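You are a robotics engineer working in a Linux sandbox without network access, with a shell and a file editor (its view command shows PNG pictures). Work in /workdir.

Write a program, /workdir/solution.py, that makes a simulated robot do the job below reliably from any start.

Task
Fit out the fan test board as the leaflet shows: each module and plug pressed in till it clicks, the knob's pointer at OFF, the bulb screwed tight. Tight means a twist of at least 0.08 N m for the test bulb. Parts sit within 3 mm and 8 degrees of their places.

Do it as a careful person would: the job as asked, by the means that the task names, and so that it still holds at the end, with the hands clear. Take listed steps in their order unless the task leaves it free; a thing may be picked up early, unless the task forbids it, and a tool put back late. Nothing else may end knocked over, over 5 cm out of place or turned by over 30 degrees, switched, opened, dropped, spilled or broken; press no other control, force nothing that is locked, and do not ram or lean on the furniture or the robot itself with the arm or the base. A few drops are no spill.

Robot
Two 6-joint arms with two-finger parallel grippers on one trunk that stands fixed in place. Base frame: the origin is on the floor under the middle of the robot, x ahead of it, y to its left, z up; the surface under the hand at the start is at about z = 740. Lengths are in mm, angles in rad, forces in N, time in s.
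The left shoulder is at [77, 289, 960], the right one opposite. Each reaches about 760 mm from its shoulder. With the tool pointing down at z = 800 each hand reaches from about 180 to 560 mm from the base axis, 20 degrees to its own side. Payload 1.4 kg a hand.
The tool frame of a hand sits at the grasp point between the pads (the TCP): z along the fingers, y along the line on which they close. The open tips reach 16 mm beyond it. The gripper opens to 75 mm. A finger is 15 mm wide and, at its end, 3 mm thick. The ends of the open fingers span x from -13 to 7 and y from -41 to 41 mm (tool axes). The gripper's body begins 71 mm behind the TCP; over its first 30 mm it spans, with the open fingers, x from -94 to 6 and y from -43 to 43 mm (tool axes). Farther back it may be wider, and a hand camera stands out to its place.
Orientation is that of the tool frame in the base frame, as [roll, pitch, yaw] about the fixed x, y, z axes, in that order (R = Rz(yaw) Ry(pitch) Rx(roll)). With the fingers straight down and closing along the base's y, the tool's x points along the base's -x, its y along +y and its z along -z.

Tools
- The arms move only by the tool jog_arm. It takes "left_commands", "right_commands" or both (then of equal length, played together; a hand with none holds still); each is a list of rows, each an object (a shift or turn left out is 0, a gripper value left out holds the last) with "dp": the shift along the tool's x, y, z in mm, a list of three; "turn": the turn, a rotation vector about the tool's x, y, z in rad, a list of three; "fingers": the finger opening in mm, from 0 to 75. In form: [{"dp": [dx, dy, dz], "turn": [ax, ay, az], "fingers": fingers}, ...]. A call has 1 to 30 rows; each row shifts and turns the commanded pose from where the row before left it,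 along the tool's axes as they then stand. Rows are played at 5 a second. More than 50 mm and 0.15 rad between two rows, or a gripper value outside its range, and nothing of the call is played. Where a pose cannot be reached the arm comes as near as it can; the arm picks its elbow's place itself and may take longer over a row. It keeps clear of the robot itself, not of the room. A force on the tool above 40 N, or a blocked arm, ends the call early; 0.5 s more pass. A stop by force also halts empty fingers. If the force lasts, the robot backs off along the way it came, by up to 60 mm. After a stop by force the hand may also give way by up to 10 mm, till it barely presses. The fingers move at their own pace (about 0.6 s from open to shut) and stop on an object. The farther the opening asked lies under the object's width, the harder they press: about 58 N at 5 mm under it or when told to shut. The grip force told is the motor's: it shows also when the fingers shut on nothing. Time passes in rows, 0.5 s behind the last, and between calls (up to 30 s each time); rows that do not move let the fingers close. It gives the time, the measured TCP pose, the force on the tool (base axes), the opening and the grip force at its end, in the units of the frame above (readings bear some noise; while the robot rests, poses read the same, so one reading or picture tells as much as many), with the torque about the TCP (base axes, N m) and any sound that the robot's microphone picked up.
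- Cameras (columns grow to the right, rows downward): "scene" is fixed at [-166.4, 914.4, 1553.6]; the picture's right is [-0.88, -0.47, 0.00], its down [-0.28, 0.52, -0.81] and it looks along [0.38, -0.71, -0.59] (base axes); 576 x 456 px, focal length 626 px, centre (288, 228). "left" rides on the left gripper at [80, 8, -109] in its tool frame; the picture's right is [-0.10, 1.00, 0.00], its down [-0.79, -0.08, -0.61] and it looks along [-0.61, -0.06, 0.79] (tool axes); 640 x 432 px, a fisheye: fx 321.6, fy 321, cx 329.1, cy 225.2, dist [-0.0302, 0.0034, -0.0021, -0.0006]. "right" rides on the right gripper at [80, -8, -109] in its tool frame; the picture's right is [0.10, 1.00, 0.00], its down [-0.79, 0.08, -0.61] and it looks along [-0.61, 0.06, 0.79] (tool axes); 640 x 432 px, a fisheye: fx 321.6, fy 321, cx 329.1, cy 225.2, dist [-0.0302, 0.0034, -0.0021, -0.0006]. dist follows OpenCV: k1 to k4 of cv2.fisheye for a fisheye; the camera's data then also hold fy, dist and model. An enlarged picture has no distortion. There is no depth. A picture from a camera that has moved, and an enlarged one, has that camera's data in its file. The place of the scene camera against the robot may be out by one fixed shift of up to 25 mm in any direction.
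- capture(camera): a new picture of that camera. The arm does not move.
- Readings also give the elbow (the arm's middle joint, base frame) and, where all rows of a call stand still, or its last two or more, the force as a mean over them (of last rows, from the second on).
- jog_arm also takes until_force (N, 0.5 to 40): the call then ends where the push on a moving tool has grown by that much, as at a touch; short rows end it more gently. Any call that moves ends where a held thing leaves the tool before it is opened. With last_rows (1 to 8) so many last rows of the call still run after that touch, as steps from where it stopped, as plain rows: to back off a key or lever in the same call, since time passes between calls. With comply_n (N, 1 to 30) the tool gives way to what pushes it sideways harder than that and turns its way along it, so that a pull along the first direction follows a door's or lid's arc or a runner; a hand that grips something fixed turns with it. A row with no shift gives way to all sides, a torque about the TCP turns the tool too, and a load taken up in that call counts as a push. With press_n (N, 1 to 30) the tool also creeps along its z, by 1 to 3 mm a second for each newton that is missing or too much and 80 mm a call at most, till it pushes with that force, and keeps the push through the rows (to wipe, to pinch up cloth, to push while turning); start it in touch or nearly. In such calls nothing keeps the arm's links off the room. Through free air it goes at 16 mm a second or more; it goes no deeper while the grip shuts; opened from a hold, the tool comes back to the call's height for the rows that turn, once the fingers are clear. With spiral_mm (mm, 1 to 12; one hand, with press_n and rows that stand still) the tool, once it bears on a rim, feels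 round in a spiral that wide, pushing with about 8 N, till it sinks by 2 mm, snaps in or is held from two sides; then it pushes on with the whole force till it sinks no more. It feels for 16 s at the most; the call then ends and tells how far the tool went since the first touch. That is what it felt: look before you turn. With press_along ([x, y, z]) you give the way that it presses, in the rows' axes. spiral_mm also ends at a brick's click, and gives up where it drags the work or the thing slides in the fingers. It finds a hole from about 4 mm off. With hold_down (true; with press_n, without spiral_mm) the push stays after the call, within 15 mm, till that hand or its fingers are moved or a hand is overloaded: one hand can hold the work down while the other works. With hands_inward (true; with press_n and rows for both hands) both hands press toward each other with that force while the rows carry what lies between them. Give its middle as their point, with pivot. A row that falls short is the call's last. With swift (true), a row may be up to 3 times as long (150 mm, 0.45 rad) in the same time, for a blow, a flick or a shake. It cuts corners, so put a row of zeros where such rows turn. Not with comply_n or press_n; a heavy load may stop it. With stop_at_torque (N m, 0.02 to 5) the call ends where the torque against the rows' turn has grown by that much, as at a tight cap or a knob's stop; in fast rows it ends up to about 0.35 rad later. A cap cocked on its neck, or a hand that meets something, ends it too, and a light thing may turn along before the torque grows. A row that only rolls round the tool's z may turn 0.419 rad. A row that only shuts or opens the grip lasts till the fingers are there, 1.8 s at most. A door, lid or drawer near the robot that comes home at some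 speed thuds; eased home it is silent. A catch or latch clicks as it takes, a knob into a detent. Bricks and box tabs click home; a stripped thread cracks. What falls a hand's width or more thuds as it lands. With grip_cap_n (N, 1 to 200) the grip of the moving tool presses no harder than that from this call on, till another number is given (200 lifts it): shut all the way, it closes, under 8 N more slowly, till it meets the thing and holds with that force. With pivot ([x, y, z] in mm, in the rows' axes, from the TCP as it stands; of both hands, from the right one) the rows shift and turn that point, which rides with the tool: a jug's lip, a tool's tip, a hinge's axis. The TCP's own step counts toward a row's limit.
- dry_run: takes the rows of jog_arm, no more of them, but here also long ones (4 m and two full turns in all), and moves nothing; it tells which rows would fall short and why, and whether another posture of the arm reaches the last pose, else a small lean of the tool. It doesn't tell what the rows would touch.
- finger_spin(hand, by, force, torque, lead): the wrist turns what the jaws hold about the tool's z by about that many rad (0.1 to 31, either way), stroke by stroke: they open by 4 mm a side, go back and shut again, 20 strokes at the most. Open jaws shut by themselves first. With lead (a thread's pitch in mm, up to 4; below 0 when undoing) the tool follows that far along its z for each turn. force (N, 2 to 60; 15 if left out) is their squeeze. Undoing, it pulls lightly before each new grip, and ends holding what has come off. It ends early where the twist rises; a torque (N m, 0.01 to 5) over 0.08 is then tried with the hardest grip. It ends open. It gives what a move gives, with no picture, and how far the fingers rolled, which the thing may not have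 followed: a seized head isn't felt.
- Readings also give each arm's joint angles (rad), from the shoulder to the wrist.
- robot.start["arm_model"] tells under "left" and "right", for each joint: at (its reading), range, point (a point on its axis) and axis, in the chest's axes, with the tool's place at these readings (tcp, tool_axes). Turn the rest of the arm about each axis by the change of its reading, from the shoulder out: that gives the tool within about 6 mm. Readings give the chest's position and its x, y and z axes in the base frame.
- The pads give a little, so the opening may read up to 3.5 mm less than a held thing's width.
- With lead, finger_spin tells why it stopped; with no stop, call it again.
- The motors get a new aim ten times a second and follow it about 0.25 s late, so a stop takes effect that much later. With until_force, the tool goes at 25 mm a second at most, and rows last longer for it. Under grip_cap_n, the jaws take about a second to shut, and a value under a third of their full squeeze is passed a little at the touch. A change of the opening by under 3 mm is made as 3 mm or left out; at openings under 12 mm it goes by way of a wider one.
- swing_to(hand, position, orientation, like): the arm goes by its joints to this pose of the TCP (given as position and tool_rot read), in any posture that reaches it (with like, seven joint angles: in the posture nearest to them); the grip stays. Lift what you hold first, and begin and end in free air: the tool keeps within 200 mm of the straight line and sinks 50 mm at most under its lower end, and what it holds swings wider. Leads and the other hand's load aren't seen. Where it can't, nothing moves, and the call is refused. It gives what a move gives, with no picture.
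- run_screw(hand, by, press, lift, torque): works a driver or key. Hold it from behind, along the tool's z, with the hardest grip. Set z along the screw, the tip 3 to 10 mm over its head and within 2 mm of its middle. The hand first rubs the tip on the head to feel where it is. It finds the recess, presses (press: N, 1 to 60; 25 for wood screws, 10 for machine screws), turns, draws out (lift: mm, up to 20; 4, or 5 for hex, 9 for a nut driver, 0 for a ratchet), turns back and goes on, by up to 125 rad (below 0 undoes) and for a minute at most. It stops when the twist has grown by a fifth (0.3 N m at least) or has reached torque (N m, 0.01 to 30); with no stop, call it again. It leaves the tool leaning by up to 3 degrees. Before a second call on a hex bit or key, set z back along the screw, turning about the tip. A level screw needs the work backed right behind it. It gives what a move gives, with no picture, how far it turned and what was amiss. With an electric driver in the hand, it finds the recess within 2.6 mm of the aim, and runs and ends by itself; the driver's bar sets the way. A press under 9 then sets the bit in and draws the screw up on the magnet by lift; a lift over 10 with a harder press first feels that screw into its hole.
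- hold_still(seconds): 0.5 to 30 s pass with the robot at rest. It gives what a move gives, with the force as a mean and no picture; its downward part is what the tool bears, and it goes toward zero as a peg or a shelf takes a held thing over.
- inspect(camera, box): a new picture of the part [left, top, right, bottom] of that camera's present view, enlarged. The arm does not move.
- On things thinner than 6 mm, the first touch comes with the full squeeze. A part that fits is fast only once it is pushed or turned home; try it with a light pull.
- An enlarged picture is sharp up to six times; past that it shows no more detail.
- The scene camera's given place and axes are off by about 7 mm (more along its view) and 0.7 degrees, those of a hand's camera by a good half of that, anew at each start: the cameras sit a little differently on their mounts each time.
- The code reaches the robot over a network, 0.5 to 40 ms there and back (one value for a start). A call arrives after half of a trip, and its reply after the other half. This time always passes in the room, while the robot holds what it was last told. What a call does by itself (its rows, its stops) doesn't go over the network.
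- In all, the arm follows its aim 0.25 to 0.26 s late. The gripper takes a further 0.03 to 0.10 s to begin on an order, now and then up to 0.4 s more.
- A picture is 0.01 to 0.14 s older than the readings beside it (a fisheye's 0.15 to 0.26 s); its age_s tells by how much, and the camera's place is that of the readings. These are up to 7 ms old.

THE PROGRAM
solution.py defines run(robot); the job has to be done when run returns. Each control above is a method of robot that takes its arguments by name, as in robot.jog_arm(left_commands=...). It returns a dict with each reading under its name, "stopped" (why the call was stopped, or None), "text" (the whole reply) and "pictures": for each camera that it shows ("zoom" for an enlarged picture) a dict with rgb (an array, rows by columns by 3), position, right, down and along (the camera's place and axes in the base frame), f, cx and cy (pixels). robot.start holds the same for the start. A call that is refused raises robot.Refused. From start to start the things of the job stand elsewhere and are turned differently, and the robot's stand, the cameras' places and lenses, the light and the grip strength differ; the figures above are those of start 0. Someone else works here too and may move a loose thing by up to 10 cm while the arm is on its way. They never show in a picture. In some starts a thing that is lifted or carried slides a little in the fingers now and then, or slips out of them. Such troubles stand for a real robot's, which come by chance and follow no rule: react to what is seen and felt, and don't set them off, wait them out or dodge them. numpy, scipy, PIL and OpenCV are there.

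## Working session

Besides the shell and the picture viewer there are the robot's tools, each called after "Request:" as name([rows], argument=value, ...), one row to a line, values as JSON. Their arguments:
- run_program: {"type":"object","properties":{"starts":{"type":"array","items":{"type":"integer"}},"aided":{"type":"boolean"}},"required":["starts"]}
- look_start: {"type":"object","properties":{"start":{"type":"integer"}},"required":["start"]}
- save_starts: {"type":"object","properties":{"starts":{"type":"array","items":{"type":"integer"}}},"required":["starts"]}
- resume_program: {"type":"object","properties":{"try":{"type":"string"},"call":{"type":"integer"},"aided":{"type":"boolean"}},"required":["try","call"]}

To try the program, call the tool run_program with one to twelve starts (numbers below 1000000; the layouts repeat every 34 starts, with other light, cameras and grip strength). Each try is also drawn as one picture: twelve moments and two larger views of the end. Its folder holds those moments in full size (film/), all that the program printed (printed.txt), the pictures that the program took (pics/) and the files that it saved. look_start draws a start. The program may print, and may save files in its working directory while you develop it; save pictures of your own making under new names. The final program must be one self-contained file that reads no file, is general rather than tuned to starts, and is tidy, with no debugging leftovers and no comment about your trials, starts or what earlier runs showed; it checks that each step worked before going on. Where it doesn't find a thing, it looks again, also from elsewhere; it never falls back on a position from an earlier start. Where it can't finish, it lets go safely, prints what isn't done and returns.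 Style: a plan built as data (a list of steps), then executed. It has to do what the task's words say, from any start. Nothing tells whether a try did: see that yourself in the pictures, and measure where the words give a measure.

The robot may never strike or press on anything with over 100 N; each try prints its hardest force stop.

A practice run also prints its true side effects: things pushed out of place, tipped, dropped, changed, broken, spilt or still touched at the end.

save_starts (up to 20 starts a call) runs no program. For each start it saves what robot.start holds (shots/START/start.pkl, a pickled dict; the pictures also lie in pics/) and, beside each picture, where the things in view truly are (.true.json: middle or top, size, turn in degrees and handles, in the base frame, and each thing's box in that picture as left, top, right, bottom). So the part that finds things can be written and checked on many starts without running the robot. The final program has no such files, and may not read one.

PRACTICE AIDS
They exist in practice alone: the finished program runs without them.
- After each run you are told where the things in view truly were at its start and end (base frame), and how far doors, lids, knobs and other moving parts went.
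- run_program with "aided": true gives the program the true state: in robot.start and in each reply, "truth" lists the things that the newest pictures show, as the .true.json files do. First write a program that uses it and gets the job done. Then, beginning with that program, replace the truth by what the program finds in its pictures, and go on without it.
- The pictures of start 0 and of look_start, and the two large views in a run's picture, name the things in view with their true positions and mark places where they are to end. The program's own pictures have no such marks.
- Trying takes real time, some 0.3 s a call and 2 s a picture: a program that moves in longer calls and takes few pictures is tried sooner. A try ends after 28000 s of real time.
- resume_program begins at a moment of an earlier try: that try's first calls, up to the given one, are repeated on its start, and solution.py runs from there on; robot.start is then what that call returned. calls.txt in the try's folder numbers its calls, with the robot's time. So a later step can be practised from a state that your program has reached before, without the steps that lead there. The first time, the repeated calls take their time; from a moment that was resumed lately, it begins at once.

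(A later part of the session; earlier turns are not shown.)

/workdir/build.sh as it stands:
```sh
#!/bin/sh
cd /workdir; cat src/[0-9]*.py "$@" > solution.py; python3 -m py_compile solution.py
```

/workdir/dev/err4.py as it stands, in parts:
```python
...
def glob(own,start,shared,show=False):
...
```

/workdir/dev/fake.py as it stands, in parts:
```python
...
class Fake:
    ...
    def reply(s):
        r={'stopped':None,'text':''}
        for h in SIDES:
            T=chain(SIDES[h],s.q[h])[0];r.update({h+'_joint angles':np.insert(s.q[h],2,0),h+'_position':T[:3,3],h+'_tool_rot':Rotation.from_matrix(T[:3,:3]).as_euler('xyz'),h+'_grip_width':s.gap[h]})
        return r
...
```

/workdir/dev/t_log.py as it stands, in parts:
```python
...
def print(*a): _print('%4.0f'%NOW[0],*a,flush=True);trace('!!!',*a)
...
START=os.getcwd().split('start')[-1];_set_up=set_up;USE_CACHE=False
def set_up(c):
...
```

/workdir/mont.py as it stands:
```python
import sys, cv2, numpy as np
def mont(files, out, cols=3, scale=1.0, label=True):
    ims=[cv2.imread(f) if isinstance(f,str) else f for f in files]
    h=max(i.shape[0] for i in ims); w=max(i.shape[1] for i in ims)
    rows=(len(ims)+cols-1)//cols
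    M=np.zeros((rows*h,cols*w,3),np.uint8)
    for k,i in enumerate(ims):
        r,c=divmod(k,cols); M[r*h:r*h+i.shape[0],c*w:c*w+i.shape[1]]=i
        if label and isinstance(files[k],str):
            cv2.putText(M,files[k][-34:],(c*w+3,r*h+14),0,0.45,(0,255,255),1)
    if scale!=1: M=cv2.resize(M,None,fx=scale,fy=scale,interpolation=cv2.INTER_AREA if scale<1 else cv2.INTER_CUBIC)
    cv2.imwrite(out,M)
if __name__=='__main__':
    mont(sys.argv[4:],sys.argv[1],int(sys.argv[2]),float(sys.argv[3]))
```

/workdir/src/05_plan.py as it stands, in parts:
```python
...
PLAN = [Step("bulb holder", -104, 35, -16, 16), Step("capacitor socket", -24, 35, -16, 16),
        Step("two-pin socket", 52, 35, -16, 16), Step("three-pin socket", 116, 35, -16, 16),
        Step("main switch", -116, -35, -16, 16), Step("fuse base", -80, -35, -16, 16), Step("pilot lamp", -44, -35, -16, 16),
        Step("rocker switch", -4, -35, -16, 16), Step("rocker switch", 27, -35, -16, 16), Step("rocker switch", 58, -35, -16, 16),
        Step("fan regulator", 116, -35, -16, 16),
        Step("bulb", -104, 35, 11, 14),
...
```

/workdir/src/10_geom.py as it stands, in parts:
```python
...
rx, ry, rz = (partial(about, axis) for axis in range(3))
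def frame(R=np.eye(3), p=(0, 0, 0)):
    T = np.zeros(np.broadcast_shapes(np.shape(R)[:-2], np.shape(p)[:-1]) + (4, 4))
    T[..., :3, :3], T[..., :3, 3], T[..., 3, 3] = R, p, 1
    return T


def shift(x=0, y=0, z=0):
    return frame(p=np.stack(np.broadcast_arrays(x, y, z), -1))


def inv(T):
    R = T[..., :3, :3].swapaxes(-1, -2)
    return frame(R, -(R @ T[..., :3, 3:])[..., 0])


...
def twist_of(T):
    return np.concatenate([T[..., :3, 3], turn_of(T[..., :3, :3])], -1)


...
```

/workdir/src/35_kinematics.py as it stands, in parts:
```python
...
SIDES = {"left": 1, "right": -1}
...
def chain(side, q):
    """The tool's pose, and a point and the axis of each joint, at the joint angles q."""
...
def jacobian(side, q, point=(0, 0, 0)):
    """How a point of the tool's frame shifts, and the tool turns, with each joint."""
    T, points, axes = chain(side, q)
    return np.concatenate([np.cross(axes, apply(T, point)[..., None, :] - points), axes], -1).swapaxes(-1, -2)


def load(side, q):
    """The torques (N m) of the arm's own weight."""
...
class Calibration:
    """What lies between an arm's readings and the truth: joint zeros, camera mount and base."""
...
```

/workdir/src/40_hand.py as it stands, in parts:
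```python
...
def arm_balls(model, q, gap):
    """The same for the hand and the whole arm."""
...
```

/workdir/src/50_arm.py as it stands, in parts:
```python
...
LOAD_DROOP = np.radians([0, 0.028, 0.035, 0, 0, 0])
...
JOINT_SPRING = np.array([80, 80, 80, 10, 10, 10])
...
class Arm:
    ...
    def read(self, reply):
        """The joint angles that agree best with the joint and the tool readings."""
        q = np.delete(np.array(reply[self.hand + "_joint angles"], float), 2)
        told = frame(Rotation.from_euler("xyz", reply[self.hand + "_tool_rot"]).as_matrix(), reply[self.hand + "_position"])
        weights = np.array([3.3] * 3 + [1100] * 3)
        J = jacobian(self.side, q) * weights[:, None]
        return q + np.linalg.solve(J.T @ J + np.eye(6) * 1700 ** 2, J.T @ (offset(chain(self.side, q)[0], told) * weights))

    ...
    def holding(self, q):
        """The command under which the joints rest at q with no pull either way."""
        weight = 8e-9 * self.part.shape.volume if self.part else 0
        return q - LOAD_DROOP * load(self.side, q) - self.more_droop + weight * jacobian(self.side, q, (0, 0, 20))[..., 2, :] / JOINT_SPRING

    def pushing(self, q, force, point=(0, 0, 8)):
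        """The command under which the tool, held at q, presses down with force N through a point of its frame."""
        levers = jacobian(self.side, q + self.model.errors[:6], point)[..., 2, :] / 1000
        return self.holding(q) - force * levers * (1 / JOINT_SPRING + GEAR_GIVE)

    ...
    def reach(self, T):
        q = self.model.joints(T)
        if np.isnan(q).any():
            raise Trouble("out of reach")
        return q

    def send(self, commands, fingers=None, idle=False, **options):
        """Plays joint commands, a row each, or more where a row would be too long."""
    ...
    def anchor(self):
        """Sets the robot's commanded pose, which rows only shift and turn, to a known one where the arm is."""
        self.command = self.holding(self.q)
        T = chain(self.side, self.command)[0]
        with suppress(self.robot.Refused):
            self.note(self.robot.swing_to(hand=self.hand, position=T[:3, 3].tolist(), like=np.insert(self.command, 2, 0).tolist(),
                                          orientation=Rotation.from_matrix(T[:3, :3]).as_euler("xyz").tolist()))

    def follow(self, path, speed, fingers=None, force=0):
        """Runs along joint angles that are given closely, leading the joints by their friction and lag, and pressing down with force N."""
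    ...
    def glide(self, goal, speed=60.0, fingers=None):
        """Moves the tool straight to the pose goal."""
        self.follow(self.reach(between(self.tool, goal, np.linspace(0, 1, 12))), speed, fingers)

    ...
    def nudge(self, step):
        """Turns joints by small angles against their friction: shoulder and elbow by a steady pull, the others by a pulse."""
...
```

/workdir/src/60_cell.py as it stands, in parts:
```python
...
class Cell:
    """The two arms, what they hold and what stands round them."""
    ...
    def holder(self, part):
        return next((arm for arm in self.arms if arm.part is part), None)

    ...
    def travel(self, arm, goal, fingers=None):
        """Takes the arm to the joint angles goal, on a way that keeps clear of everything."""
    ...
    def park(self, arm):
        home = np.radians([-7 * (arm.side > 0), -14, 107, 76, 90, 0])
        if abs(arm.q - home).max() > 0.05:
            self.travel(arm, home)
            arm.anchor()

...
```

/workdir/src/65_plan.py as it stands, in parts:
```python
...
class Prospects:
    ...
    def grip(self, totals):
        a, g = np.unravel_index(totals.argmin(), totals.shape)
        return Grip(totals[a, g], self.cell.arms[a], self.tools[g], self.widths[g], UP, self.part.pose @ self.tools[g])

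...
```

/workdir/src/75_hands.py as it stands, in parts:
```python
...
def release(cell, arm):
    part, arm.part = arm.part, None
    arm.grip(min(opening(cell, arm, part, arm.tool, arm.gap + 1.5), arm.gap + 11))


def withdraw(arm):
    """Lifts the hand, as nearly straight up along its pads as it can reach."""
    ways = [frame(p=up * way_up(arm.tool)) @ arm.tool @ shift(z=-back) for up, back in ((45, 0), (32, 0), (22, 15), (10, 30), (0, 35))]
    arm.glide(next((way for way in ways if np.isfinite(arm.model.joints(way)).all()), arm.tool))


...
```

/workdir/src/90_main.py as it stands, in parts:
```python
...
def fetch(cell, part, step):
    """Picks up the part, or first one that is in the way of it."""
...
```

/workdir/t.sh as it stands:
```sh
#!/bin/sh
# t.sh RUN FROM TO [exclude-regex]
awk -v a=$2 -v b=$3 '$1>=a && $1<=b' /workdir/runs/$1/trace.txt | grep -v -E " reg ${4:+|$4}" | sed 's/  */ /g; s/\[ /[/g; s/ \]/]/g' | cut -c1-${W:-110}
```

```bash
cd /workdir; W=150 ./t.sh 022_start5 255 301 "settled|held " | head -40; python3 -m dev.s3 022_start5 262 303 | cut -c1-150; tail -3 runs/022_start5/calls.txt | cut -c1-300
```

```text
 256 seen [-1.1 1.5 15.5 0.1 0.3 0.1]
 260 seen [-1.1 0.4 -1.3 -0.1 0.5 0.1]
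 267 leaned [-1.6 -1.1 -3.3 0.1 0.8 0.]
 270 F 12 [-2.4 -2.7 0.5 -0.3 0.3 -0.2] []
 271 F 19 [-2.8 -2.7 -0.3 -0.4 0.5 -0.2] []
 273 thrust 121.07695562925112 None ['snap']
 273 F 24 [-3.1 -2.3 -1.9 -0.3 0.5 -0.2] ['snap']
 275 in seat 0.75 shown 0.59 [0.1 0. 0.1 -0. -0.4 0.]
 278 ===== three-pin socket
 278 three-pin socket right cost 0.6 23@74 w44 
 287 locate 0.89 shown 1.00 [1.5 2.4 -0.7 -2.5 -4.6 0.5]
 287 three-pin socket right cost -0.1 22@62 w44 
 288 locate 0.89 shown 1.00 [-0.3 -3.5 -0.7 -0.6 0. 0.]
 301 at grip [20.3 -0.7 22.5 5.3 -1.2 -0.3] 60.2 44.0
 301 !!! three-pin socket: the fingers can't get round the three-pin socket
262.0 l [ 35.  51.  67.  39. 103.  31.] lead [ 0.2 -0.4 -0.3  0.1  0.2  0.1] [507.   9. 831.] [-1.  2. -0.] 30.4 
263.1 l [ 35.  51.  67.  39. 104.  31.] lead [ 0.1 -0.4 -0.3  0.1 -0.1 -0. ] [507.  10. 831.] [-3.  3. -1.] 30.4 
264.2 l [ 35.  51.  67.  39. 104.  31.] lead [ 0.3 -0.4 -0.3  0.1  0.2 -0. ] [507.  10. 831.] [-2.  3. -2.] 30.4 
265.7 l [ 35.  51.  67.  39. 104.  31.] lead [ 0.3 -0.2 -0.2 -0.   0.1 -0. ] [506.  10. 826.] [-0.  0. -0.] 30.4 
266.8 l [ 35.  52.  67.  38. 103.  31.] lead [ 0.   2.1  0.8  2.2 -0.1 -0.1] [505.  11. 823.] [ 1. -0.  4.] 30.4 
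268.8 l [ 35.  52.  69.  35. 104.  31.] lead [ 0.3 -0.3 -0.1 -0.3  0.1 -0.1] [506.  10. 814.] [-4.  3. -2.] 30.4 
269.9 l [ 35.  52.  70.  35. 103.  31.] lead [-0.1  3.9  2.2  3.3 -0.5 -0.2] [503.  10. 809.] [-0.  1. 10.] 30.4 
271.0 l [ 35.  52.  70.  35. 103.  31.] lead [-0.1  6.   3.3  5.1 -0.7 -0.3] [502.  11. 807.] [ 2. -2. 16.] 30.4 
272.1 l [ 35.  52.  70.  35. 103.  31.] lead [ 0.   6.1  3.4  5.2 -0.7 -0.3] [502.  11. 807.] [ 2. -2. 16.] 30.4 
273.2 l [ 35.  52.  70.  35. 103.  31.] lead [-0.1  6.   3.1  5.3 -0.8 -0.3] [502.  11. 806.] [-2.  2. 16.] 30.4 snap
274.7 l [ 35.  52.  70.  34. 104.  31.] lead [ 0.  -0.3 -0.4  0.1  0.1 -0.1] [506.  11. 812.] [-2. -0. -0.] 30.4 
275.7 l [ 35.  52.  70.  34. 104.  31.] lead [ 0.  -0.3 -0.4  0.1  0.1 -0.1] [506.  11. 812.] [-3.  2. -1.] 41.3 
277.8 l [ 35.  49.  65.  43. 104.  31.] lead [ 0.2 -0.4 -0.3  0.1  0.  -0. ] [505.  11. 856.] [-1.  1.  0.] 41.3 
281.9 l [ -7. -14. 107.  76.  90.  -0.] lead [-0.  -0.1 -0.2 -0.2  0.3  0.2] [ 264.  326. 1020.] [ 0. -0. -0.] 41.3 
282.6 l [ -7. -14. 107.  76.  90.  -0.] lead [ 0.1 -0.1 -0.2  0.2  0.1  0. ] [ 264.  326. 1020.] [-1. -1. -0.] 41.3 
287.1 r [69. 58. 51. 42. 88. 10.] lead [ 0.9  1.  -1.7  0.   0.4 -0.2] [254. 238. 844.] [ -4. -10.   1.] 60.2 
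288.2 r [69. 61. 48. 43. 90. 10.] lead [ 2.7  1.1 -4.4  2.9  4.1 -0.8] [259. 240. 834.] [-0. -4.  1.] 60.2 
290.2 r [70. 63. 51. 41. 91.  9.] lead [ 2.1 -0.4 -2.6  0.6  3.1 -0.3] [253. 234. 799.] [0. 2. 2.] 60.2 
291.3 r [69. 63. 51. 39. 90.  9.] lead [ 2.2 -0.8 -1.   1.   1.9 -0.3] [260. 239. 803.] [ 4.  9. -2.] 60.2 
292.0 r [69. 62. 51. 39. 90.  9.] lead [ 2.  -0.2 -0.5  0.7  1.3 -0.1] [261. 242. 810.] [ 3.  8. -2.] 60.2 
293.2 r [68. 59. 53. 38. 90.  9.] lead [ 2.8  3.  -2.1  1.2  1.4  0.1] [270. 241. 833.] [ 4.  8. -0.] 60.2 
295.9 r [69. 59. 53. 36. 94.  8.] lead [ 2.6  5.1 -3.3  1.9  0.2  0.7] [272. 244. 833.] [-0. -1. -0.] 60.2 
297.6 r [69. 59. 55. 35. 93.  8.] lead [ 2.1  3.7 -2.   1.7  0.8  0.6] [266. 245. 825.] [ 1.  5. -0.] 60.2 
299.1 r [69. 59. 57. 33. 93.  8.] lead [ 2.   2.8 -2.3  1.4 -0.3  0.5] [266. 241. 816.] [ 2.  8. -2.] 60.2 
300.8 r [69. 58. 59. 31. 93.  8.] lead [ 2.3  2.6 -2.   1.7  0.5  0.6] [268. 243. 816.] [ 3. 10. -2.] 60.2 
301.7 l [ -7. -14. 107.  76.  90.  -0.] lead [-0.1 -0.1 -0.1  0.2  0.1  0. ] [ 264.  325. 1020.] [-0. -0. -0.] 49.3 
265 434.9 s swing_to
266 437.5 s jog_arm
267 437.5 s inspect
```

```bash
cd /workdir; cat > dev/t_x10.py <<'EOF'
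USE_CACHE=True
def _run(robot):
    cell=Cell(robot);set_up(cell);L,arm=cell.arms;cell.park(L);L.grip(41)
    def dry(q):
        step=twist_of(inv(chain(-1,arm.command)[0])@chain(-1,np.radians(q))[0])
        return robot.dry_run(right_commands=[{'dp':step[:3].tolist(),'turn':step[3:].tolist()}])['text'][:300]
    cell.travel(arm,np.radians([55,40,70,42,88,10]),60)
    for q in ([69,58,51,42,88,10],[69,61,48,43,90,10],[71,66,36,55,89,8],[65,61,48,43,90,10],[60,61,48,43,90,10],[72,50,84,6,95,10],[72,64,50,52,94,9],[75,40,80,30,90,0],[80,40,80,30,90,0],[85,30,90,30,90,0]):
        print(q,dry(q))
    cell.travel(arm,np.radians([69,58,51,42,88,10]),60)
    print(np.degrees(arm.q).round(),np.degrees(arm.command-arm.q).round(1),arm.reply['text'][:500])
    arm.follow(np.linspace(arm.q,np.radians([69,62,48,43,90,10]),12),60)
    print(np.degrees(arm.q).round(),np.degrees(arm.command-arm.q).round(1),arm.reply['text'][:500])
    print(list(arm.reply))
    arm.anchor()
    cell.park(arm)
EOF
cp runs/022_start5/found.pkl tmp/found5.pkl; cp runs/022_start14/found.pkl tmp/found14.pkl; cp runs/022_start3/found.pkl tmp/found3.pkl; ./build.sh dev/t_log.py dev/t_x10.py
```

```text
(no output)
```

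Request:
run_program(starts=[5])

```text
start 5: the program ran to its end; ended at 19 s after 21 calls; force stops 0; side effects: none; picture: runs/025_start5/film.png
truly, at the start (base frame, mm): bulb holder middle [599.0, 363.0, 763.0], turned 89.0 degrees; capacitor socket middle [511.0, 313.0, 753.0], turned 151.0 degrees; two-pin socket middle [296.0, -181.0, 753.0], turned 17.0 degrees; three-pin socket middle [263.0, 228.0, 753.0], turned -118.0 degrees; main switch middle [312.0, -18.0, 755.0], turned -44.0 degrees; fuse base middle [333.0, -118.0, 753.0], turned 75.0 degrees; pilot lamp middle [309.0, 95.0, 756.0], turned -117.0 degrees; rocker switch middle [318.0, 159.0, 755.0], turned 78.0 degrees; rocker switch middle [383.0, -43.0, 755.0], turned 4.0 degrees; rocker switch middle [239.0, 127.0, 755.0], turned -169.0 degrees; fan regulator middle [367.0, 316.0, 759.0], turned 52.0 degrees; test bulb middle [615.0, -211.0, 759.0], turned 84.0 degrees; fuse carrier middle [293.0, -258.0, 749.0], turned 116.0 degrees; regulator knob middle [269.0, -329.0, 749.0], turned 123.0 degrees; test capacitor middle [447.0, -350.0, 752.0], turned -77.0 degrees; test capacitor middle [249.0, -42.0, 752.0], turned -34.0 degrees
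truly, at the end (base frame, mm): bulb holder middle [599.0, 363.0, 763.0], turned 89.0 degrees; capacitor socket middle [511.0, 313.0, 753.0], turned 151.0 degrees; two-pin socket middle [296.0, -181.0, 753.0], turned 17.0 degrees; three-pin socket middle [263.0, 228.0, 753.0], turned -118.0 degrees; main switch middle [312.0, -18.0, 755.0], turned -44.0 degrees; fuse base middle [333.0, -118.0, 753.0], turned 75.0 degrees; pilot lamp middle [309.0, 95.0, 756.0], turned -117.0 degrees; rocker switch middle [318.0, 159.0, 755.0], turned 78.0 degrees; rocker switch middle [383.0, -43.0, 755.0], turned 4.0 degrees; rocker switch middle [239.0, 127.0, 755.0], turned -169.0 degrees; fan regulator middle [367.0, 316.0, 759.0], turned 52.0 degrees; test bulb middle [615.0, -211.0, 759.0], turned 84.0 degrees; fuse carrier middle [293.0, -258.0, 749.0], turned 116.0 degrees; regulator knob middle [269.0, -329.0, 749.0], turned 123.0 degrees; test capacitor middle [447.0, -350.0, 752.0], turned -77.0 degrees; test capacitor middle [249.0, -42.0, 752.0], turned -34.0 degrees
, 90, 10] every row is in reach
   9 [71, 66, 36, 55, 89, 8] right hand would fall short: row 1 (row 1: the arm would meet the other arm; short by 27.0 mm and 0.052 rad; no clear posture reaches the last pose from here; it does with the tool turned by [0.244, 0.07, 0.052] rad about the base axes)
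   9 [65, 61, 48, 43, 90, 10] every row is in reach
   9 [60, 61, 48, 43, 90, 10] every row is in reach
   9 [72, 50, 84, 6, 95, 10] every row is in reach
   9 [72, 64, 50, 52, 94, 9] every row is in reach
   9 [75, 40, 80, 30, 90, 0] right hand would fall short: row 1 (row 1: the arm would meet the robot's body; short by 7.0 mm and 0.017 rad; no clear posture reaches the last pose from here)
   9 [80, 40, 80, 30, 90, 0] right hand would fall short: row 1 (row 1: the arm would meet the robot's body; short by 51.0 mm and 0.14 rad; no clear posture reaches the last pose from here)
   9 [85, 30, 90, 30, 90, 0] every row is in reach
  11 [69. 57. 51. 42. 88. 10.] [ 0.8  0.2 -0.4  0.4 -0.1 -0.2] time_s: 10.8
left_position: [263.6, 326.0, 1019.2]
left_tool_rot: [3.138, 0.189, -3.023]
left_wrist_force: [-1.1, 0.7, -1.0]
left_torque: [-0.01, -0.04, 0.0]
left_grip_width: 41.0
left_finger_force: 0.0
left_joint angles: [-0.124, -0.246, 0.0, 1.868, 1.33, 1.574, -0.005]
left_elbow: [15.9, 294.9, 1215.9]
right_position: [256.5, 240.8, 850.3]
right_tool_rot: [3.009, 0.502, -2.145]
right_wrist_force: [-4.3, -11.0, -0.7]
right_torque: [-0.05, 0.03, 0.05]
right_grip_width: 60.2
right_finger_force: 0
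  13 [69. 64. 47. 42. 91. 10.] [ 0.8 -1.9  0.8  0.9 -0.9 -0. ] time_s: 12.7
left_position: [263.7, 326.0, 1019.2]
left_tool_rot: [3.138, 0.189, -3.023]
left_wrist_force: [-1.2, 0.1, -0.5]
left_torque: [-0.02, -0.03, 0.0]
left_grip_width: 41.0
left_finger_force: 0.0
left_joint angles: [-0.124, -0.246, 0.0, 1.868, 1.33, 1.574, -0.005]
left_elbow: [15.9, 294.9, 1215.9]
right_position: [265.0, 241.7, 815.6]
right_tool_rot: [3.065, 0.475, -2.138]
right_wrist_force: [-1.1, -3.1, -0.7]
right_torque: [0.04, -0.04, -0.02]
right_grip_width: 60.2
right_finger_force: 0
  13 ['stopped', 'text', 'time_s', 'left_position', 'left_tool_rot', 'left_wrist_force', 'left_torque', 'left_grip_width', 'left_finger_force', 'left_joint angles', 'left_elbow', 'right_position', 'right_tool_rot', 'right_wrist_force', 'right_torque', 'right_grip_width', 'right_finger_force', 'right_joint angles', 'right_elbow', "right joints allow a turn about the tool's z of", 'chest position', 'chest axes', 'pictures']
  19 cpu 1
```

```bash
cd /workdir; cat dev/lib.py | head -30; head -3 runs/025_start5/printed.txt | cut -c1-300; cat > dev/c1.py <<'EOF'
from dev.lib import *
mL,mR=Calibration(1),Calibration(-1)
home=np.radians([-7,-14,107,76,90,0])
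for q in ([69,58,51,42,88,10],[69,61,48,43,90,10],[71,66,36,55,89,8],[69,64,47,42,91,10],[72,64,50,52,94,9],[72,50,84,6,95,10]):
    a,ra=arm_balls(mR,np.radians(q),60.);b,rb=arm_balls(mL,home,41.)
    D=cdist(a,b)-ra[:,None]-rb
    i,j=np.unravel_index(D.argmin(),D.shape);print(q,D.min().round(),len(ra)-i,len(rb)-j,a[i].round(),b[j].round())
EOF
python3 -m dev.c1
```

```text
import sys,glob,pickle,json,time,os
sys.path.insert(0,'/workdir'); sys.path.insert(0,'/workdir/dev')
for _f in sorted(glob.glob('/workdir/src/[0-9]*.py')):
    exec(compile(open(_f).read(),_f,'exec'))
from mont import mont
np.set_printoptions(precision=2,suppress=True,linewidth=170)
def campose(p):
    u,_,v=np.linalg.svd(np.c_[p['right'],p['down'],p['along']]);return frame(u@v,p['position'])
def draw(view,items,gamma=0.7,scale=1,crop=None):
    im=(255*(view.rgb[...,::-1]/255.)**gamma).astype(np.uint8)
    if scale!=1: im=cv2.resize(im,None,fx=scale,fy=scale,interpolation=cv2.INTER_CUBIC)
    im=np.ascontiguousarray(im);allp=[]
    for it in items:
        shape,pose=it[:2];col=it[2] if len(it)>2 else (0,0,255)
        idx,_=shape.seen_from(apply(inv(pose),view.camera[:3,3]))
        P=apply(pose,shape.points[idx]);ok=view.shows(P,but=it[3] if len(it)>3 else None)
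        uv=(view.pixels(P)+.5)*scale-.5;allp.append(uv)
        for (u,v),o in zip(uv,ok):
            if o: cv2.circle(im,(int(round(u*8)),int(round(v*8))),6,col,-1,cv2.LINE_AA,3)
    if crop:
        uv=np.vstack(allp);c=(uv.min(0)+uv.max(0))/2;r=(uv.max(0)-uv.min(0)).max()*.6
        M=np.array([[crop/2/r,0,crop/2-c[0]*crop/2/r],[0,crop/2/r,crop/2-c[1]*crop/2/r]])
        im=cv2.warpAffine(im,M,(crop,crop),flags=cv2.INTER_AREA)
    return im
def show6(T): return np.r_[T[:3,3],np.degrees(turn_of(T[:3,:3]))]
def load_shots(run):
    L=pickle.load(open(run+'/log.pkl','rb'));files=sorted(glob.glob(run+'/pics/*_zoom.png'),key=lambda f:int(f.split('/')[-1].split('_')[0]))
    out=[]
    for m,f in zip(L['shots'],files):
        j=json.load(open(f[:-3]+'json'));j['rgb']=np.ascontiguousarray(cv2.imread(f)[...,::-1]);j.update(f=m['f'],cx=m['cx'],cy=m['cy'])
   9 [69, 58, 51, 42, 88, 10] every row is in reach
   9 [69, 61, 48, 43, 90, 10] every row is in reach
   9 [71, 66, 36, 55, 89, 8] right hand would fall short: row 1 (row 1: the arm would meet the other arm; short by 27.0 mm and 0.052 rad; no clear posture reaches the last pose from here; it does with the tool turned by [0.244, 0.07, 0.052] rad about the base axes)
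[69, 58, 51, 42, 88, 10] -7.0 10 71 [ 271.  255. 1044.] [ 268.  286. 1061.]
[69, 61, 48, 43, 90, 10] -7.0 10 93 [ 274.  261. 1030.] [ 268.  294. 1041.]
[71, 66, 36, 55, 89, 8] -24.0 10 91 [ 257.  276. 1032.] [ 257.  293. 1039.]
[69, 64, 47, 42, 91, 10] -5.0 10 137 [ 276.  265. 1008.] [ 270.  302. 1011.]
[72, 64, 50, 52, 94, 9] 11.0 10 141 [243. 264. 973.] [ 263.  302. 1006.]
[72, 50, 84, 6, 95, 10] 51.0 10 127 [227. 217. 989.] [ 261.  300. 1014.]
```

```bash
cd /workdir; python3 -m dev.s3 022_start14 1336 1376 | cut -c1-140; python3 - <<'EOF'
import pickle,glob,collections
C=collections.Counter()
for f in glob.glob('/workdir/runs/02*/log.pkl')+glob.glob('/workdir/runs/01[4-9]*/log.pkl'):
    L=pickle.load(open(f,'rb'))
    for c in L['calls']:
        r=c['reply']
        if r.get('heard'): C[r['heard']]+=1
        for k in r:
            if not k.startswith(('left_','right_')): C['key:'+k]+=1
print(C)
EOF
```

```text
1336.0 l [ 18.  51.  64.  36. 117.  40.] lead [ 0.1 -0.  -1.1 -0.   0.2 -0.2] [604. 175. 852.] [ 7. -2. -0.] 58.3 
1337.2 l [ 18.  51.  64.  35. 118.  40.] lead [ 0.2 -0.2 -0.4 -0.3 -0.  -0.2] [606. 176. 853.] [ 6. -1.  1.] 58.3 
1338.9 l [ 18.  51.  64.  35. 118.  40.] lead [ 0.2 -0.2 -0.4 -0.2 -0.  -0.2] [606. 176. 853.] [ 5. -0. -0.] 43.4 
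1344.6 l [12. 43. 80. 17. 89. -1.] lead [-0.3  3.  -2.3  1.7 -1.4 -2.2] [604. 184. 851.] [-9.  0.  1.] 43.6 
1350.2 l [  7.  49.  69.  31.  66. -36.] lead [-0.   0.7 -2.   0.4 -0.6 -1.2] [607. 189. 850.] [ 0. -1. -1.] 43.6 
1351.1 l [  7.  49.  69.  31.  66. -37.] lead [-0.   0.7 -2.   0.4 -0.6 -0.9] [607. 189. 850.] [-0. -0. -1.] 58.5 
1357.6 l [ 18.  50.  66.  34. 118.  40.] lead [ 0.1  1.  -2.2  0.7 -0.2 -0.3] [602. 177. 854.] [ 0.  0. -0.] 58.5 
1359.5 l [ 18.  51.  64.  36. 118.  40.] lead [ 0.1  0.9 -2.   0.3 -0.1 -0.2] [603. 176. 856.] [ 4. -2.  0.] 58.5 
1360.7 l [ 18.  51.  65.  35. 118.  40.] lead [ 0.1 -0.2 -1.1  0.2 -0.  -0.3] [604. 175. 854.] [ 7. -3. -0.] 58.5 
1361.8 l [ 18.  51.  66.  35. 118.  40.] lead [ 0.1 -0.2 -1.2  0.  -0.  -0.3] [603. 175. 851.] [ 5. -2. -1.] 58.5 
1362.9 l [ 18.  51.  66.  34. 118.  40.] lead [ 0.1 -0.2 -1.3  0.1 -0.  -0.3] [603. 175. 848.] [ 7. -2.  1.] 58.5 
1364.8 l [ 18.  51.  64.  36. 118.  40.] lead [ 0.1  0.9 -1.8  0.2 -0.1 -0.1] [604. 176. 856.] [ 6. -3.  1.] 58.5 
1366.4 l [ 18.  51.  65.  36. 117.  40.] lead [ 0.1  0.2 -0.9 -0.3  0.2 -0.3] [604. 175. 854.] [ 6. -2. -1.] 58.5 
1367.5 l [ 17.  51.  65.  35. 116.  40.] lead [-0.1 -0.1 -0.9  0.2  0.1 -0.2] [607. 179. 853.] [ 6. -2. -0.] 58.5 
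1368.7 l [ 18.  51.  66.  34. 117.  39.] lead [ 0.3 -0.1 -1.3  0.  -0.1 -0.1] [604. 177. 849.] [ 6. -3. -1.] 58.5 
1370.0 l [ 18.  51.  66.  34. 117.  39.] lead [ 0.3 -0.2 -1.3  0.  -0.1 -0.1] [604. 178. 849.] [-1.  0.  0.] 66.4 
1372.2 l [ 18.  48.  60.  43. 117.  39.] lead [ 0.   1.  -1.7  0.3 -0.1 -0.3] [601. 179. 898.] [-3.  1. -1.] 66.4 
1373.8 l [ 18.  50.  56.  46. 117.  40.] lead [ 0.2  0.4 -1.2 -0.1 -0.2 -0.3] [603. 177. 899.] [ 4. -0.  0.] 60.5 
1375.8 l [ 18.  50.  63.  39. 117.  40.] lead [ 0.2  0.9 -2.9  0.6 -0.2 -0.2] [602. 178. 866.] [-2.  0. -3.] 60.5 
Counter({'key:stopped': 4305, 'key:time_s': 4305, 'key:chest position': 4305, 'key:chest axes': 4305, "key:left joints allow a turn about the tool's z of": 2832, 'key:text': 1723, "key:right joints allow a turn about the tool's z of": 1302, 'key:stops so far': 967, 'key:heard': 65, 'snap': 59, 'key:right hand out of reach, approached as far as the arm can': 26, 'key:stopped in row 3 (left hand)': 15, 'key:stopped in row 2 (left hand)': 7, 'pop': 6, 'key:the left tool went since the first touch': 6, 'key:stopped in row 5 (left hand)': 5, 'key:stopped in row 5 (right hand)': 5, 'key:stopped in row 3 (right hand)': 3, 'key:left hand out of reach, approached as far as the arm can': 1, 'key:stopped in row 25 (left hand)': 1})
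```

```bash
cd /workdir; cat > dev/s5.py <<'EOF'
from dev.lib import *
L=pickle.load(open(f'/workdir/runs/{sys.argv[1]}/log.pkl','rb'));a,b,every=map(float,sys.argv[2:5])
np.set_printoptions(precision=1);last=-99
for c in L['calls']:
    r=c['reply'];h=c['hand'];s=SIDES[h]
    odd=[(k,v) for k,v in r.items() if 'out of reach' in k]
    if a<=r['time_s']<=b and (r['time_s']>last+every or odd):
        last=r['time_s']
        q=np.delete(r[h+'_joint angles'],2);J=jacobian(s,q);J[:3]/=1000
        tau=J.T@np.r_[r[h+'_wrist_force'],r[h+'_torque']]
        d=c['cmd']-(q-LOAD_DROOP*load(s,q))+tau/JOINT_SPRING
        print(r['time_s'],h[0],np.degrees(q).round(),np.degrees(d).round(1),(jacobian(s,q)@d)[:3],odd or '')
EOF
python3 -m dev.s5 022_start14 980 1620 22 | cut -c1-220
```

```text
980.3 r [ 41.  70.  47.  -1. 102.  42.] [-0.3  0.5  0.5  0.3  0.2 -0.2] [  0.4  -5.4 -11. ] 
1003.9 r [ -0. -14. 107.  76.  90.  -0.] [-0.   0.  -0.  -0.4 -1.2  0.4] [1.8 3.8 0. ] 
1026.7 l [ 15.  54.  52.  46. 103.  25.] [ 0.3 -0.1  0.2  1.2 -0.  -0.2] [-6.2 -1.6 -2.5] 
1049.2 l [  9.  61.  41.  56.  70. -44.] [ -0.5  -2.2  -2.4 -13.9   0.5  -2. ] [72.4 -3.3 47.7] 
1071.6 l [ 17.  51.  62.  37. 116.  40.] [ 0.1 -0.1 -0.7 -5.4 -0.8  0.5] [ 22.7 -10.5  12.5] 
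1097.0 l [ 18.  51.  62.  37. 116.  40.] [-0.1  0.2 -0.1  0.7  0.8 -0.5] [-2.2  4.6 -1.7] 
1121.1 l [ 18.  52.  62.  37. 118.  40.] [ 0.4 -0.2  0.  -0.5 -1.  -0.3] [ 0.5 -6.7  1.3] 
1145.2 l [ 18.  52.  62.  38. 118.  41.] [ 0.1 -0.4 -0.2 -2.7  0.3 -0.3] [11.3 -4.3  9.1] 
1171.3 l [ 19.  52.  63.  37. 118.  40.] [ 0.2 -0.4 -0.  -0.2 -0.6 -0.3] [ 0.8 -3.5  4. ] 
1199.8 l [ 19.  52.  62.  38. 118.  40.] [ 0.1 -0.4  0.1 -2.8 -0.4 -0.2] [10.2 -5.1  6.8] 
1225.9 l [ 18.  52.  62.  37. 118.  40.] [-0.4 -0.3 -0.  -1.9  1.6 -0.3] [9.1 6.4 6.9] 
1252.0 l [ 19.  51.  63.  37. 119.  40.] [ 0.1  0.8  0.1  2.7 -0.8 -0.6] [-12.4   1.1 -12.4] 
1280.0 l [ 18.  51.  64.  37. 115.  40.] [-0.   1.3 -0.1  4.7  0.2 -0.9] [-19.2   7.5 -17.8] 
1306.0 l [ 18.  51.  65.  36. 117.  40.] [-0.1  0.8 -0.8  1.2  0.6 -0.5] [-2.   3.6 -4.2] 
1331.3 l [ 18.  51.  64.  37. 117.  40.] [-0.2  1.  -0.7  1.6  1.2 -0.7] [-3.8  7.4 -6.8] 
1357.6 l [ 18.  50.  66.  34. 118.  40.] [-0.1  1.4 -2.   0.9 -0.1 -0.2] [ 3.2  0.2 -3.1] 
1379.7 l [ 18.  48.  65.  36. 117.  39.] [ 0.6  0.9 -2.  -5.5 -1.2  0.6] [ 25.6 -18.2  11.3] 
1403.8 l [  6.  49.  69.  31.  64. -36.] [ 0.2  1.6 -1.7  3.3 -1.   0.1] [-8.5 -3.9 -9.8] 
1426.8 l [ 18.  47.  61.  43. 117.  40.] [ 0.3  1.2 -1.2 -2.9 -0.2 -0.1] [13.7 -8.1  0.5] 
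1451.7 l [12. 44. 80. 17. 88. -1.] [-0.1  3.8 -2.3  8.5 -1.4 -0.7] [-27.3   2.8 -39.3] 
1474.3 l [ 18.  51.  65.  36. 117.  40.] [-0.2  0.8 -2.  -2.9  0.3 -0.1] [18.9 -3.7  7.9] 
1498.0 l [ 19.  48.  68.  34. 119.  40.] [ 0.1  1.1 -2.4 -3.6 -0.2  0. ] [21.9 -9.3  8.7] 
1522.0 l [12. 42. 82. 18. 87. -2.] [ 0.1  3.3 -1.1  7.9 -2.2 -0.6] [-30.7  -0.5 -39.5] 
1544.4 l [ 18.  53.  62.  37. 117.  40.] [-0.4  0.3  0.2  0.8  0.7 -0.5] [-3.5  7.4 -4.4] 
1571.2 l [ 18.  53.  61.  37. 116.  39.] [ 0.6 -0.3 -0.4 -3.8 -0.9  0.7] [ 15.1 -14.4  10. ] 
1595.0 l [ 18.  52.  62.  36. 118.  40.] [-0.1  0.   0.9  0.9  0.1 -0.3] [-6.9  4.1 -6.5] 
1617.8 l [ 18.  51.  55.  45. 117.  39.] [  0.1  -0.8  -1.4 -10.1  -0.7   1.3] [ 43.9 -17.7  29.5] 
```

```bash
cd /workdir; cat > dev/t_x11.py <<'EOF'
USE_CACHE=True
def _run(robot):
    cell=Cell(robot);set_up(cell);arm,R=cell.arms;cell.park(R)
    if START=='14':
      for q0 in ([18,46,58,46,117,40],[15,58,38,58,100,20]):
        q0=np.radians(q0);cell.travel(arm,q0,60);arm.anchor();d=np.radians([0,-4,-4,3,3,3])
        def meas(tag):
            arm.send([q0+d,q0+d,q0+d/2,q0+d/4,q0,q0,q0]);a=arm.read(arm.reply)
            arm.send([q0-d/2,q0-d/2,q0-d/4,q0,q0,q0]);b=arm.read(arm.reply)
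            print(tag,np.degrees((a+b)/2-q0).round(2).tolist(),[(k,v) for k,v in arm.reply.items() if 'out of' in k])
        meas('first');meas('again')
        for k in range(12): arm.send([arm.command]*2)
        meas('still')
        for k in range(12): arm.nudge(np.radians([0,.2,-.2,.3,0,0])*(-1)**k)
        meas('nudge')
        for k in range(8): arm.grip(40+k%2*15,8)
        meas('grip')
        T=arm.tool;axis=T[:3,3];path=arm.reach(frame(p=axis)@frame(rz(np.radians(np.arange(0,-61,-5))))@frame(p=-axis)@T)
        for k in range(3): arm.follow(path,60);arm.follow(path[::-1],120)
        meas('stroke')
        arm.anchor();meas('anchored')
      cell.park(arm)
    else:
      globals()['squeeze']=lambda part:200
      part=next(p for p in cell.parts if p.kind=='bulb')
      fetch(cell,part,PLAN[11]);arm=cell.holder(part);T=arm.tool
      arm.glide(shift(z=-44)@T,30);q=arm.q
      for F in (15,25,33):
        full=arm.pushing(q,F,arm.held[:3,3]);arm.send([full]*4+[arm.holding(q)]*2);print(F,arm.gap,arm.reply[arm.hand+'_finger_force'],arm.heard)
      release(cell,arm);withdraw(arm);cell.park(arm)
EOF
./build.sh dev/t_log.py dev/t_x11.py
```

```text
(no output)
```

Request:
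run_program(starts=[14,3])

```text
start 14: the program crashed; ended at 175 s after 106 calls; force stops 0; side effects: none; picture: runs/026_start14/film.png
truly, at the start (base frame, mm): bulb holder middle [574.0, 347.0, 763.0], turned 31.0 degrees; capacitor socket middle [467.0, 292.0, 753.0], turned -169.0 degrees; two-pin socket middle [360.0, 85.0, 753.0], turned -52.0 degrees; three-pin socket middle [437.0, 384.0, 753.0], turned -157.0 degrees; main switch middle [408.0, 175.0, 755.0], turned 57.0 degrees; fuse base middle [380.0, 300.0, 753.0], turned -117.0 degrees; pilot lamp middle [521.0, -353.0, 756.0], turned 133.0 degrees; rocker switch middle [670.0, 189.0, 755.0], turned -156.0 degrees; rocker switch middle [442.0, -6.0, 755.0], turned 153.0 degrees; rocker switch middle [423.0, -87.0, 755.0], turned -158.0 degrees; fan regulator middle [438.0, 96.0, 759.0], turned -176.0 degrees; test bulb middle [777.0, -190.0, 776.0], turned -133.0 degrees; fuse carrier middle [483.0, -234.0, 749.0], turned 113.0 degrees; regulator knob middle [428.0, -239.0, 749.0], turned 126.0 degrees; test capacitor middle [565.0, -315.0, 752.0], turned -87.0 degrees; test capacitor middle [418.0, -198.0, 752.0], turned 175.0 degrees
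truly, at the end (base frame, mm): bulb holder middle [574.0, 347.0, 763.0], turned 31.0 degrees; capacitor socket middle [467.0, 292.0, 753.0], turned -169.0 degrees; two-pin socket middle [360.0, 85.0, 753.0], turned -52.0 degrees; three-pin socket middle [437.0, 384.0, 753.0], turned -157.0 degrees; main switch middle [408.0, 175.0, 755.0], turned 57.0 degrees; fuse base middle [380.0, 300.0, 753.0], turned -117.0 degrees; pilot lamp middle [521.0, -353.0, 756.0], turned 133.0 degrees; rocker switch middle [670.0, 189.0, 755.0], turned -156.0 degrees; rocker switch middle [442.0, -6.0, 755.0], turned 153.0 degrees; rocker switch middle [423.0, -87.0, 755.0], turned -158.0 degrees; fan regulator middle [438.0, 96.0, 759.0], turned -176.0 degrees; test bulb middle [777.0, -190.0, 776.0], turned -133.0 degrees; fuse carrier middle [483.0, -234.0, 749.0], turned 113.0 degrees; regulator knob middle [428.0, -239.0, 749.0], turned 126.0 degrees; test capacitor middle [565.0, -315.0, 752.0], turned -87.0 degrees; test capacitor middle [418.0, -198.0, 752.0], turned 175.0 degrees
  13 first [-0.1, -0.8, 0.94, 0.41, 0.24, 0.14] []
  16 again [-0.07, -0.4, 0.25, 0.3, 0.36, -0.04] []
  32 still [0.07, 0.06, -1.09, 0.9, 0.55, 0.31] []
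  54 nudge [0.01, -0.99, 1.17, 0.15, 0.33, 0.18] []
  68 grip [0.05, -0.52, -0.25, 0.29, 0.44, 0.1] []
 108 stroke [-0.01, -0.7, 0.91, 0.19, 0.34, 0.04] []
 113 anchored [0.01, -0.71, 0.0, 0.74, 0.26, 0.18] []
 120 first [0.03, -0.97, 0.64, 0.3, 0.41, 0.15] []
 124 again [0.04, -0.06, -0.66, 1.02, 0.37, 0.16] []
 139 still [0.06, -0.26, -0.66, 1.0, 0.31, 0.2] []
 161 nudge [-0.05, -1.09, 0.95, 0.35, 0.29, 0.15] []
 175 grip [0.1, -1.37, 1.48, -0.46, 0.52, 0.33] []
 175 cpu 1
Traceback (most recent call last):
  File "solution.py", line 2241, in run
    try: _run(robot)
         ~~~~^^^^^^^
  File "solution.py", line 2261, in _run
    T=arm.tool;axis=T[:3,3];path=arm.reach(frame(p=axis)@frame(rz(np.radians(np.arange(0,-61,-5))))@frame(p=-axis)@T)
                                 ~~~~~~~~~^^^^^^^^^^^^^^^^^^^^^^^^^^^^^^^^^^^^^^^^^^^^^^^^^^^^^^^^^^^^^^^^^^^^^^^^^^^
  File "solution.py", line 986, in reach
    raise Trouble("out of reach")
<run_path>.Trouble: out of reach

start 3: the program crashed; ended at 32 s after 19 calls; force stops 0; side effects: tb bulb is still touched; picture: runs/026_start3/film.png
truly, at the start (base frame, mm): bulb holder middle [511.0, 213.0, 763.0], turned 152.0 degrees; capacitor socket middle [343.0, 100.0, 753.0], turned -13.0 degrees; two-pin socket middle [332.0, -406.0, 753.0], turned -157.0 degrees; three-pin socket middle [573.0, 138.0, 753.0], turned -96.0 degrees; main switch middle [326.0, 8.0, 755.0], turned -34.0 degrees; fuse base middle [437.0, 129.0, 753.0], turned 69.0 degrees; pilot lamp middle [336.0, -496.0, 756.0], turned -20.0 degrees; rocker switch middle [327.0, 181.0, 755.0], turned 84.0 degrees; rocker switch middle [613.0, -77.0, 755.0], turned 179.0 degrees; rocker switch middle [418.0, 26.0, 755.0],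 turned 50.0 degrees; fan regulator middle [332.0, -105.0, 759.0], turned 92.0 degrees; test bulb middle [609.0, -248.0, 776.0], turned 41.0 degrees; fuse carrier middle [314.0, -318.0, 749.0], turned 78.0 degrees; regulator knob middle [367.0, -248.0, 749.0], turned -149.0 degrees; test capacitor middle [420.0, -421.0, 752.0], turned -162.0 degrees; test capacitor middle [439.0, -325.0, 766.0], turned 68.0 degrees
truly, at the end (base frame, mm): bulb holder middle [511.0, 213.0, 763.0], turned 152.0 degrees; capacitor socket middle [343.0, 100.0, 753.0], turned -13.0 degrees; two-pin socket middle [332.0, -406.0, 753.0], turned -157.0 degrees; three-pin socket middle [573.0, 138.0, 753.0], turned -96.0 degrees; main switch middle [326.0, 8.0, 755.0], turned -34.0 degrees; fuse base middle [437.0, 129.0, 753.0], turned 69.0 degrees; pilot lamp middle [336.0, -496.0, 756.0], turned -20.0 degrees; rocker switch middle [327.0, 181.0, 755.0], turned 84.0 degrees; rocker switch middle [613.0, -77.0, 755.0], turned 179.0 degrees; rocker switch middle [418.0, 26.0, 755.0], turned 50.0 degrees; fan regulator middle [332.0, -105.0, 759.0], turned 92.0 degrees; test bulb middle [607.0, -248.0, 776.0], turned 41.0 degrees; fuse carrier middle [314.0, -318.0, 749.0], turned 78.0 degrees; regulator knob middle [367.0, -248.0, 749.0], turned -149.0 degrees; test capacitor middle [420.0, -421.0, 752.0], turned -162.0 degrees; test capacitor middle [439.0, -325.0, 766.0], turned 68.0 degrees
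  26 15 42.3 50.9 []
  30 25 42.3 50.8 []
  32 cpu 2
Traceback (most recent call last):
  File "solution.py", line 2241, in run
    try: _run(robot)
         ~~~~^^^^^^^
  File "solution.py", line 2272, in _run
    full=arm.pushing(q,F,arm.held[:3,3]);arm.send([full]*4+[arm.holding(q)]*2);print(F,arm.gap,arm.reply[arm.hand+'_finger_force'],arm.heard)
                                         ~~~~~~~~^^^^^^^^^^^^^^^^^^^^^^^^^^^^^
  File "solution.py", line 1006, in send
    raise Trouble(f"the {self.hand} arm was stopped: {reply['stopped']}")
<run_path>.Trouble: the right arm was stopped: stopped in row 8 (right hand): the arm was blocked; the commanded pose is now the measured one
```

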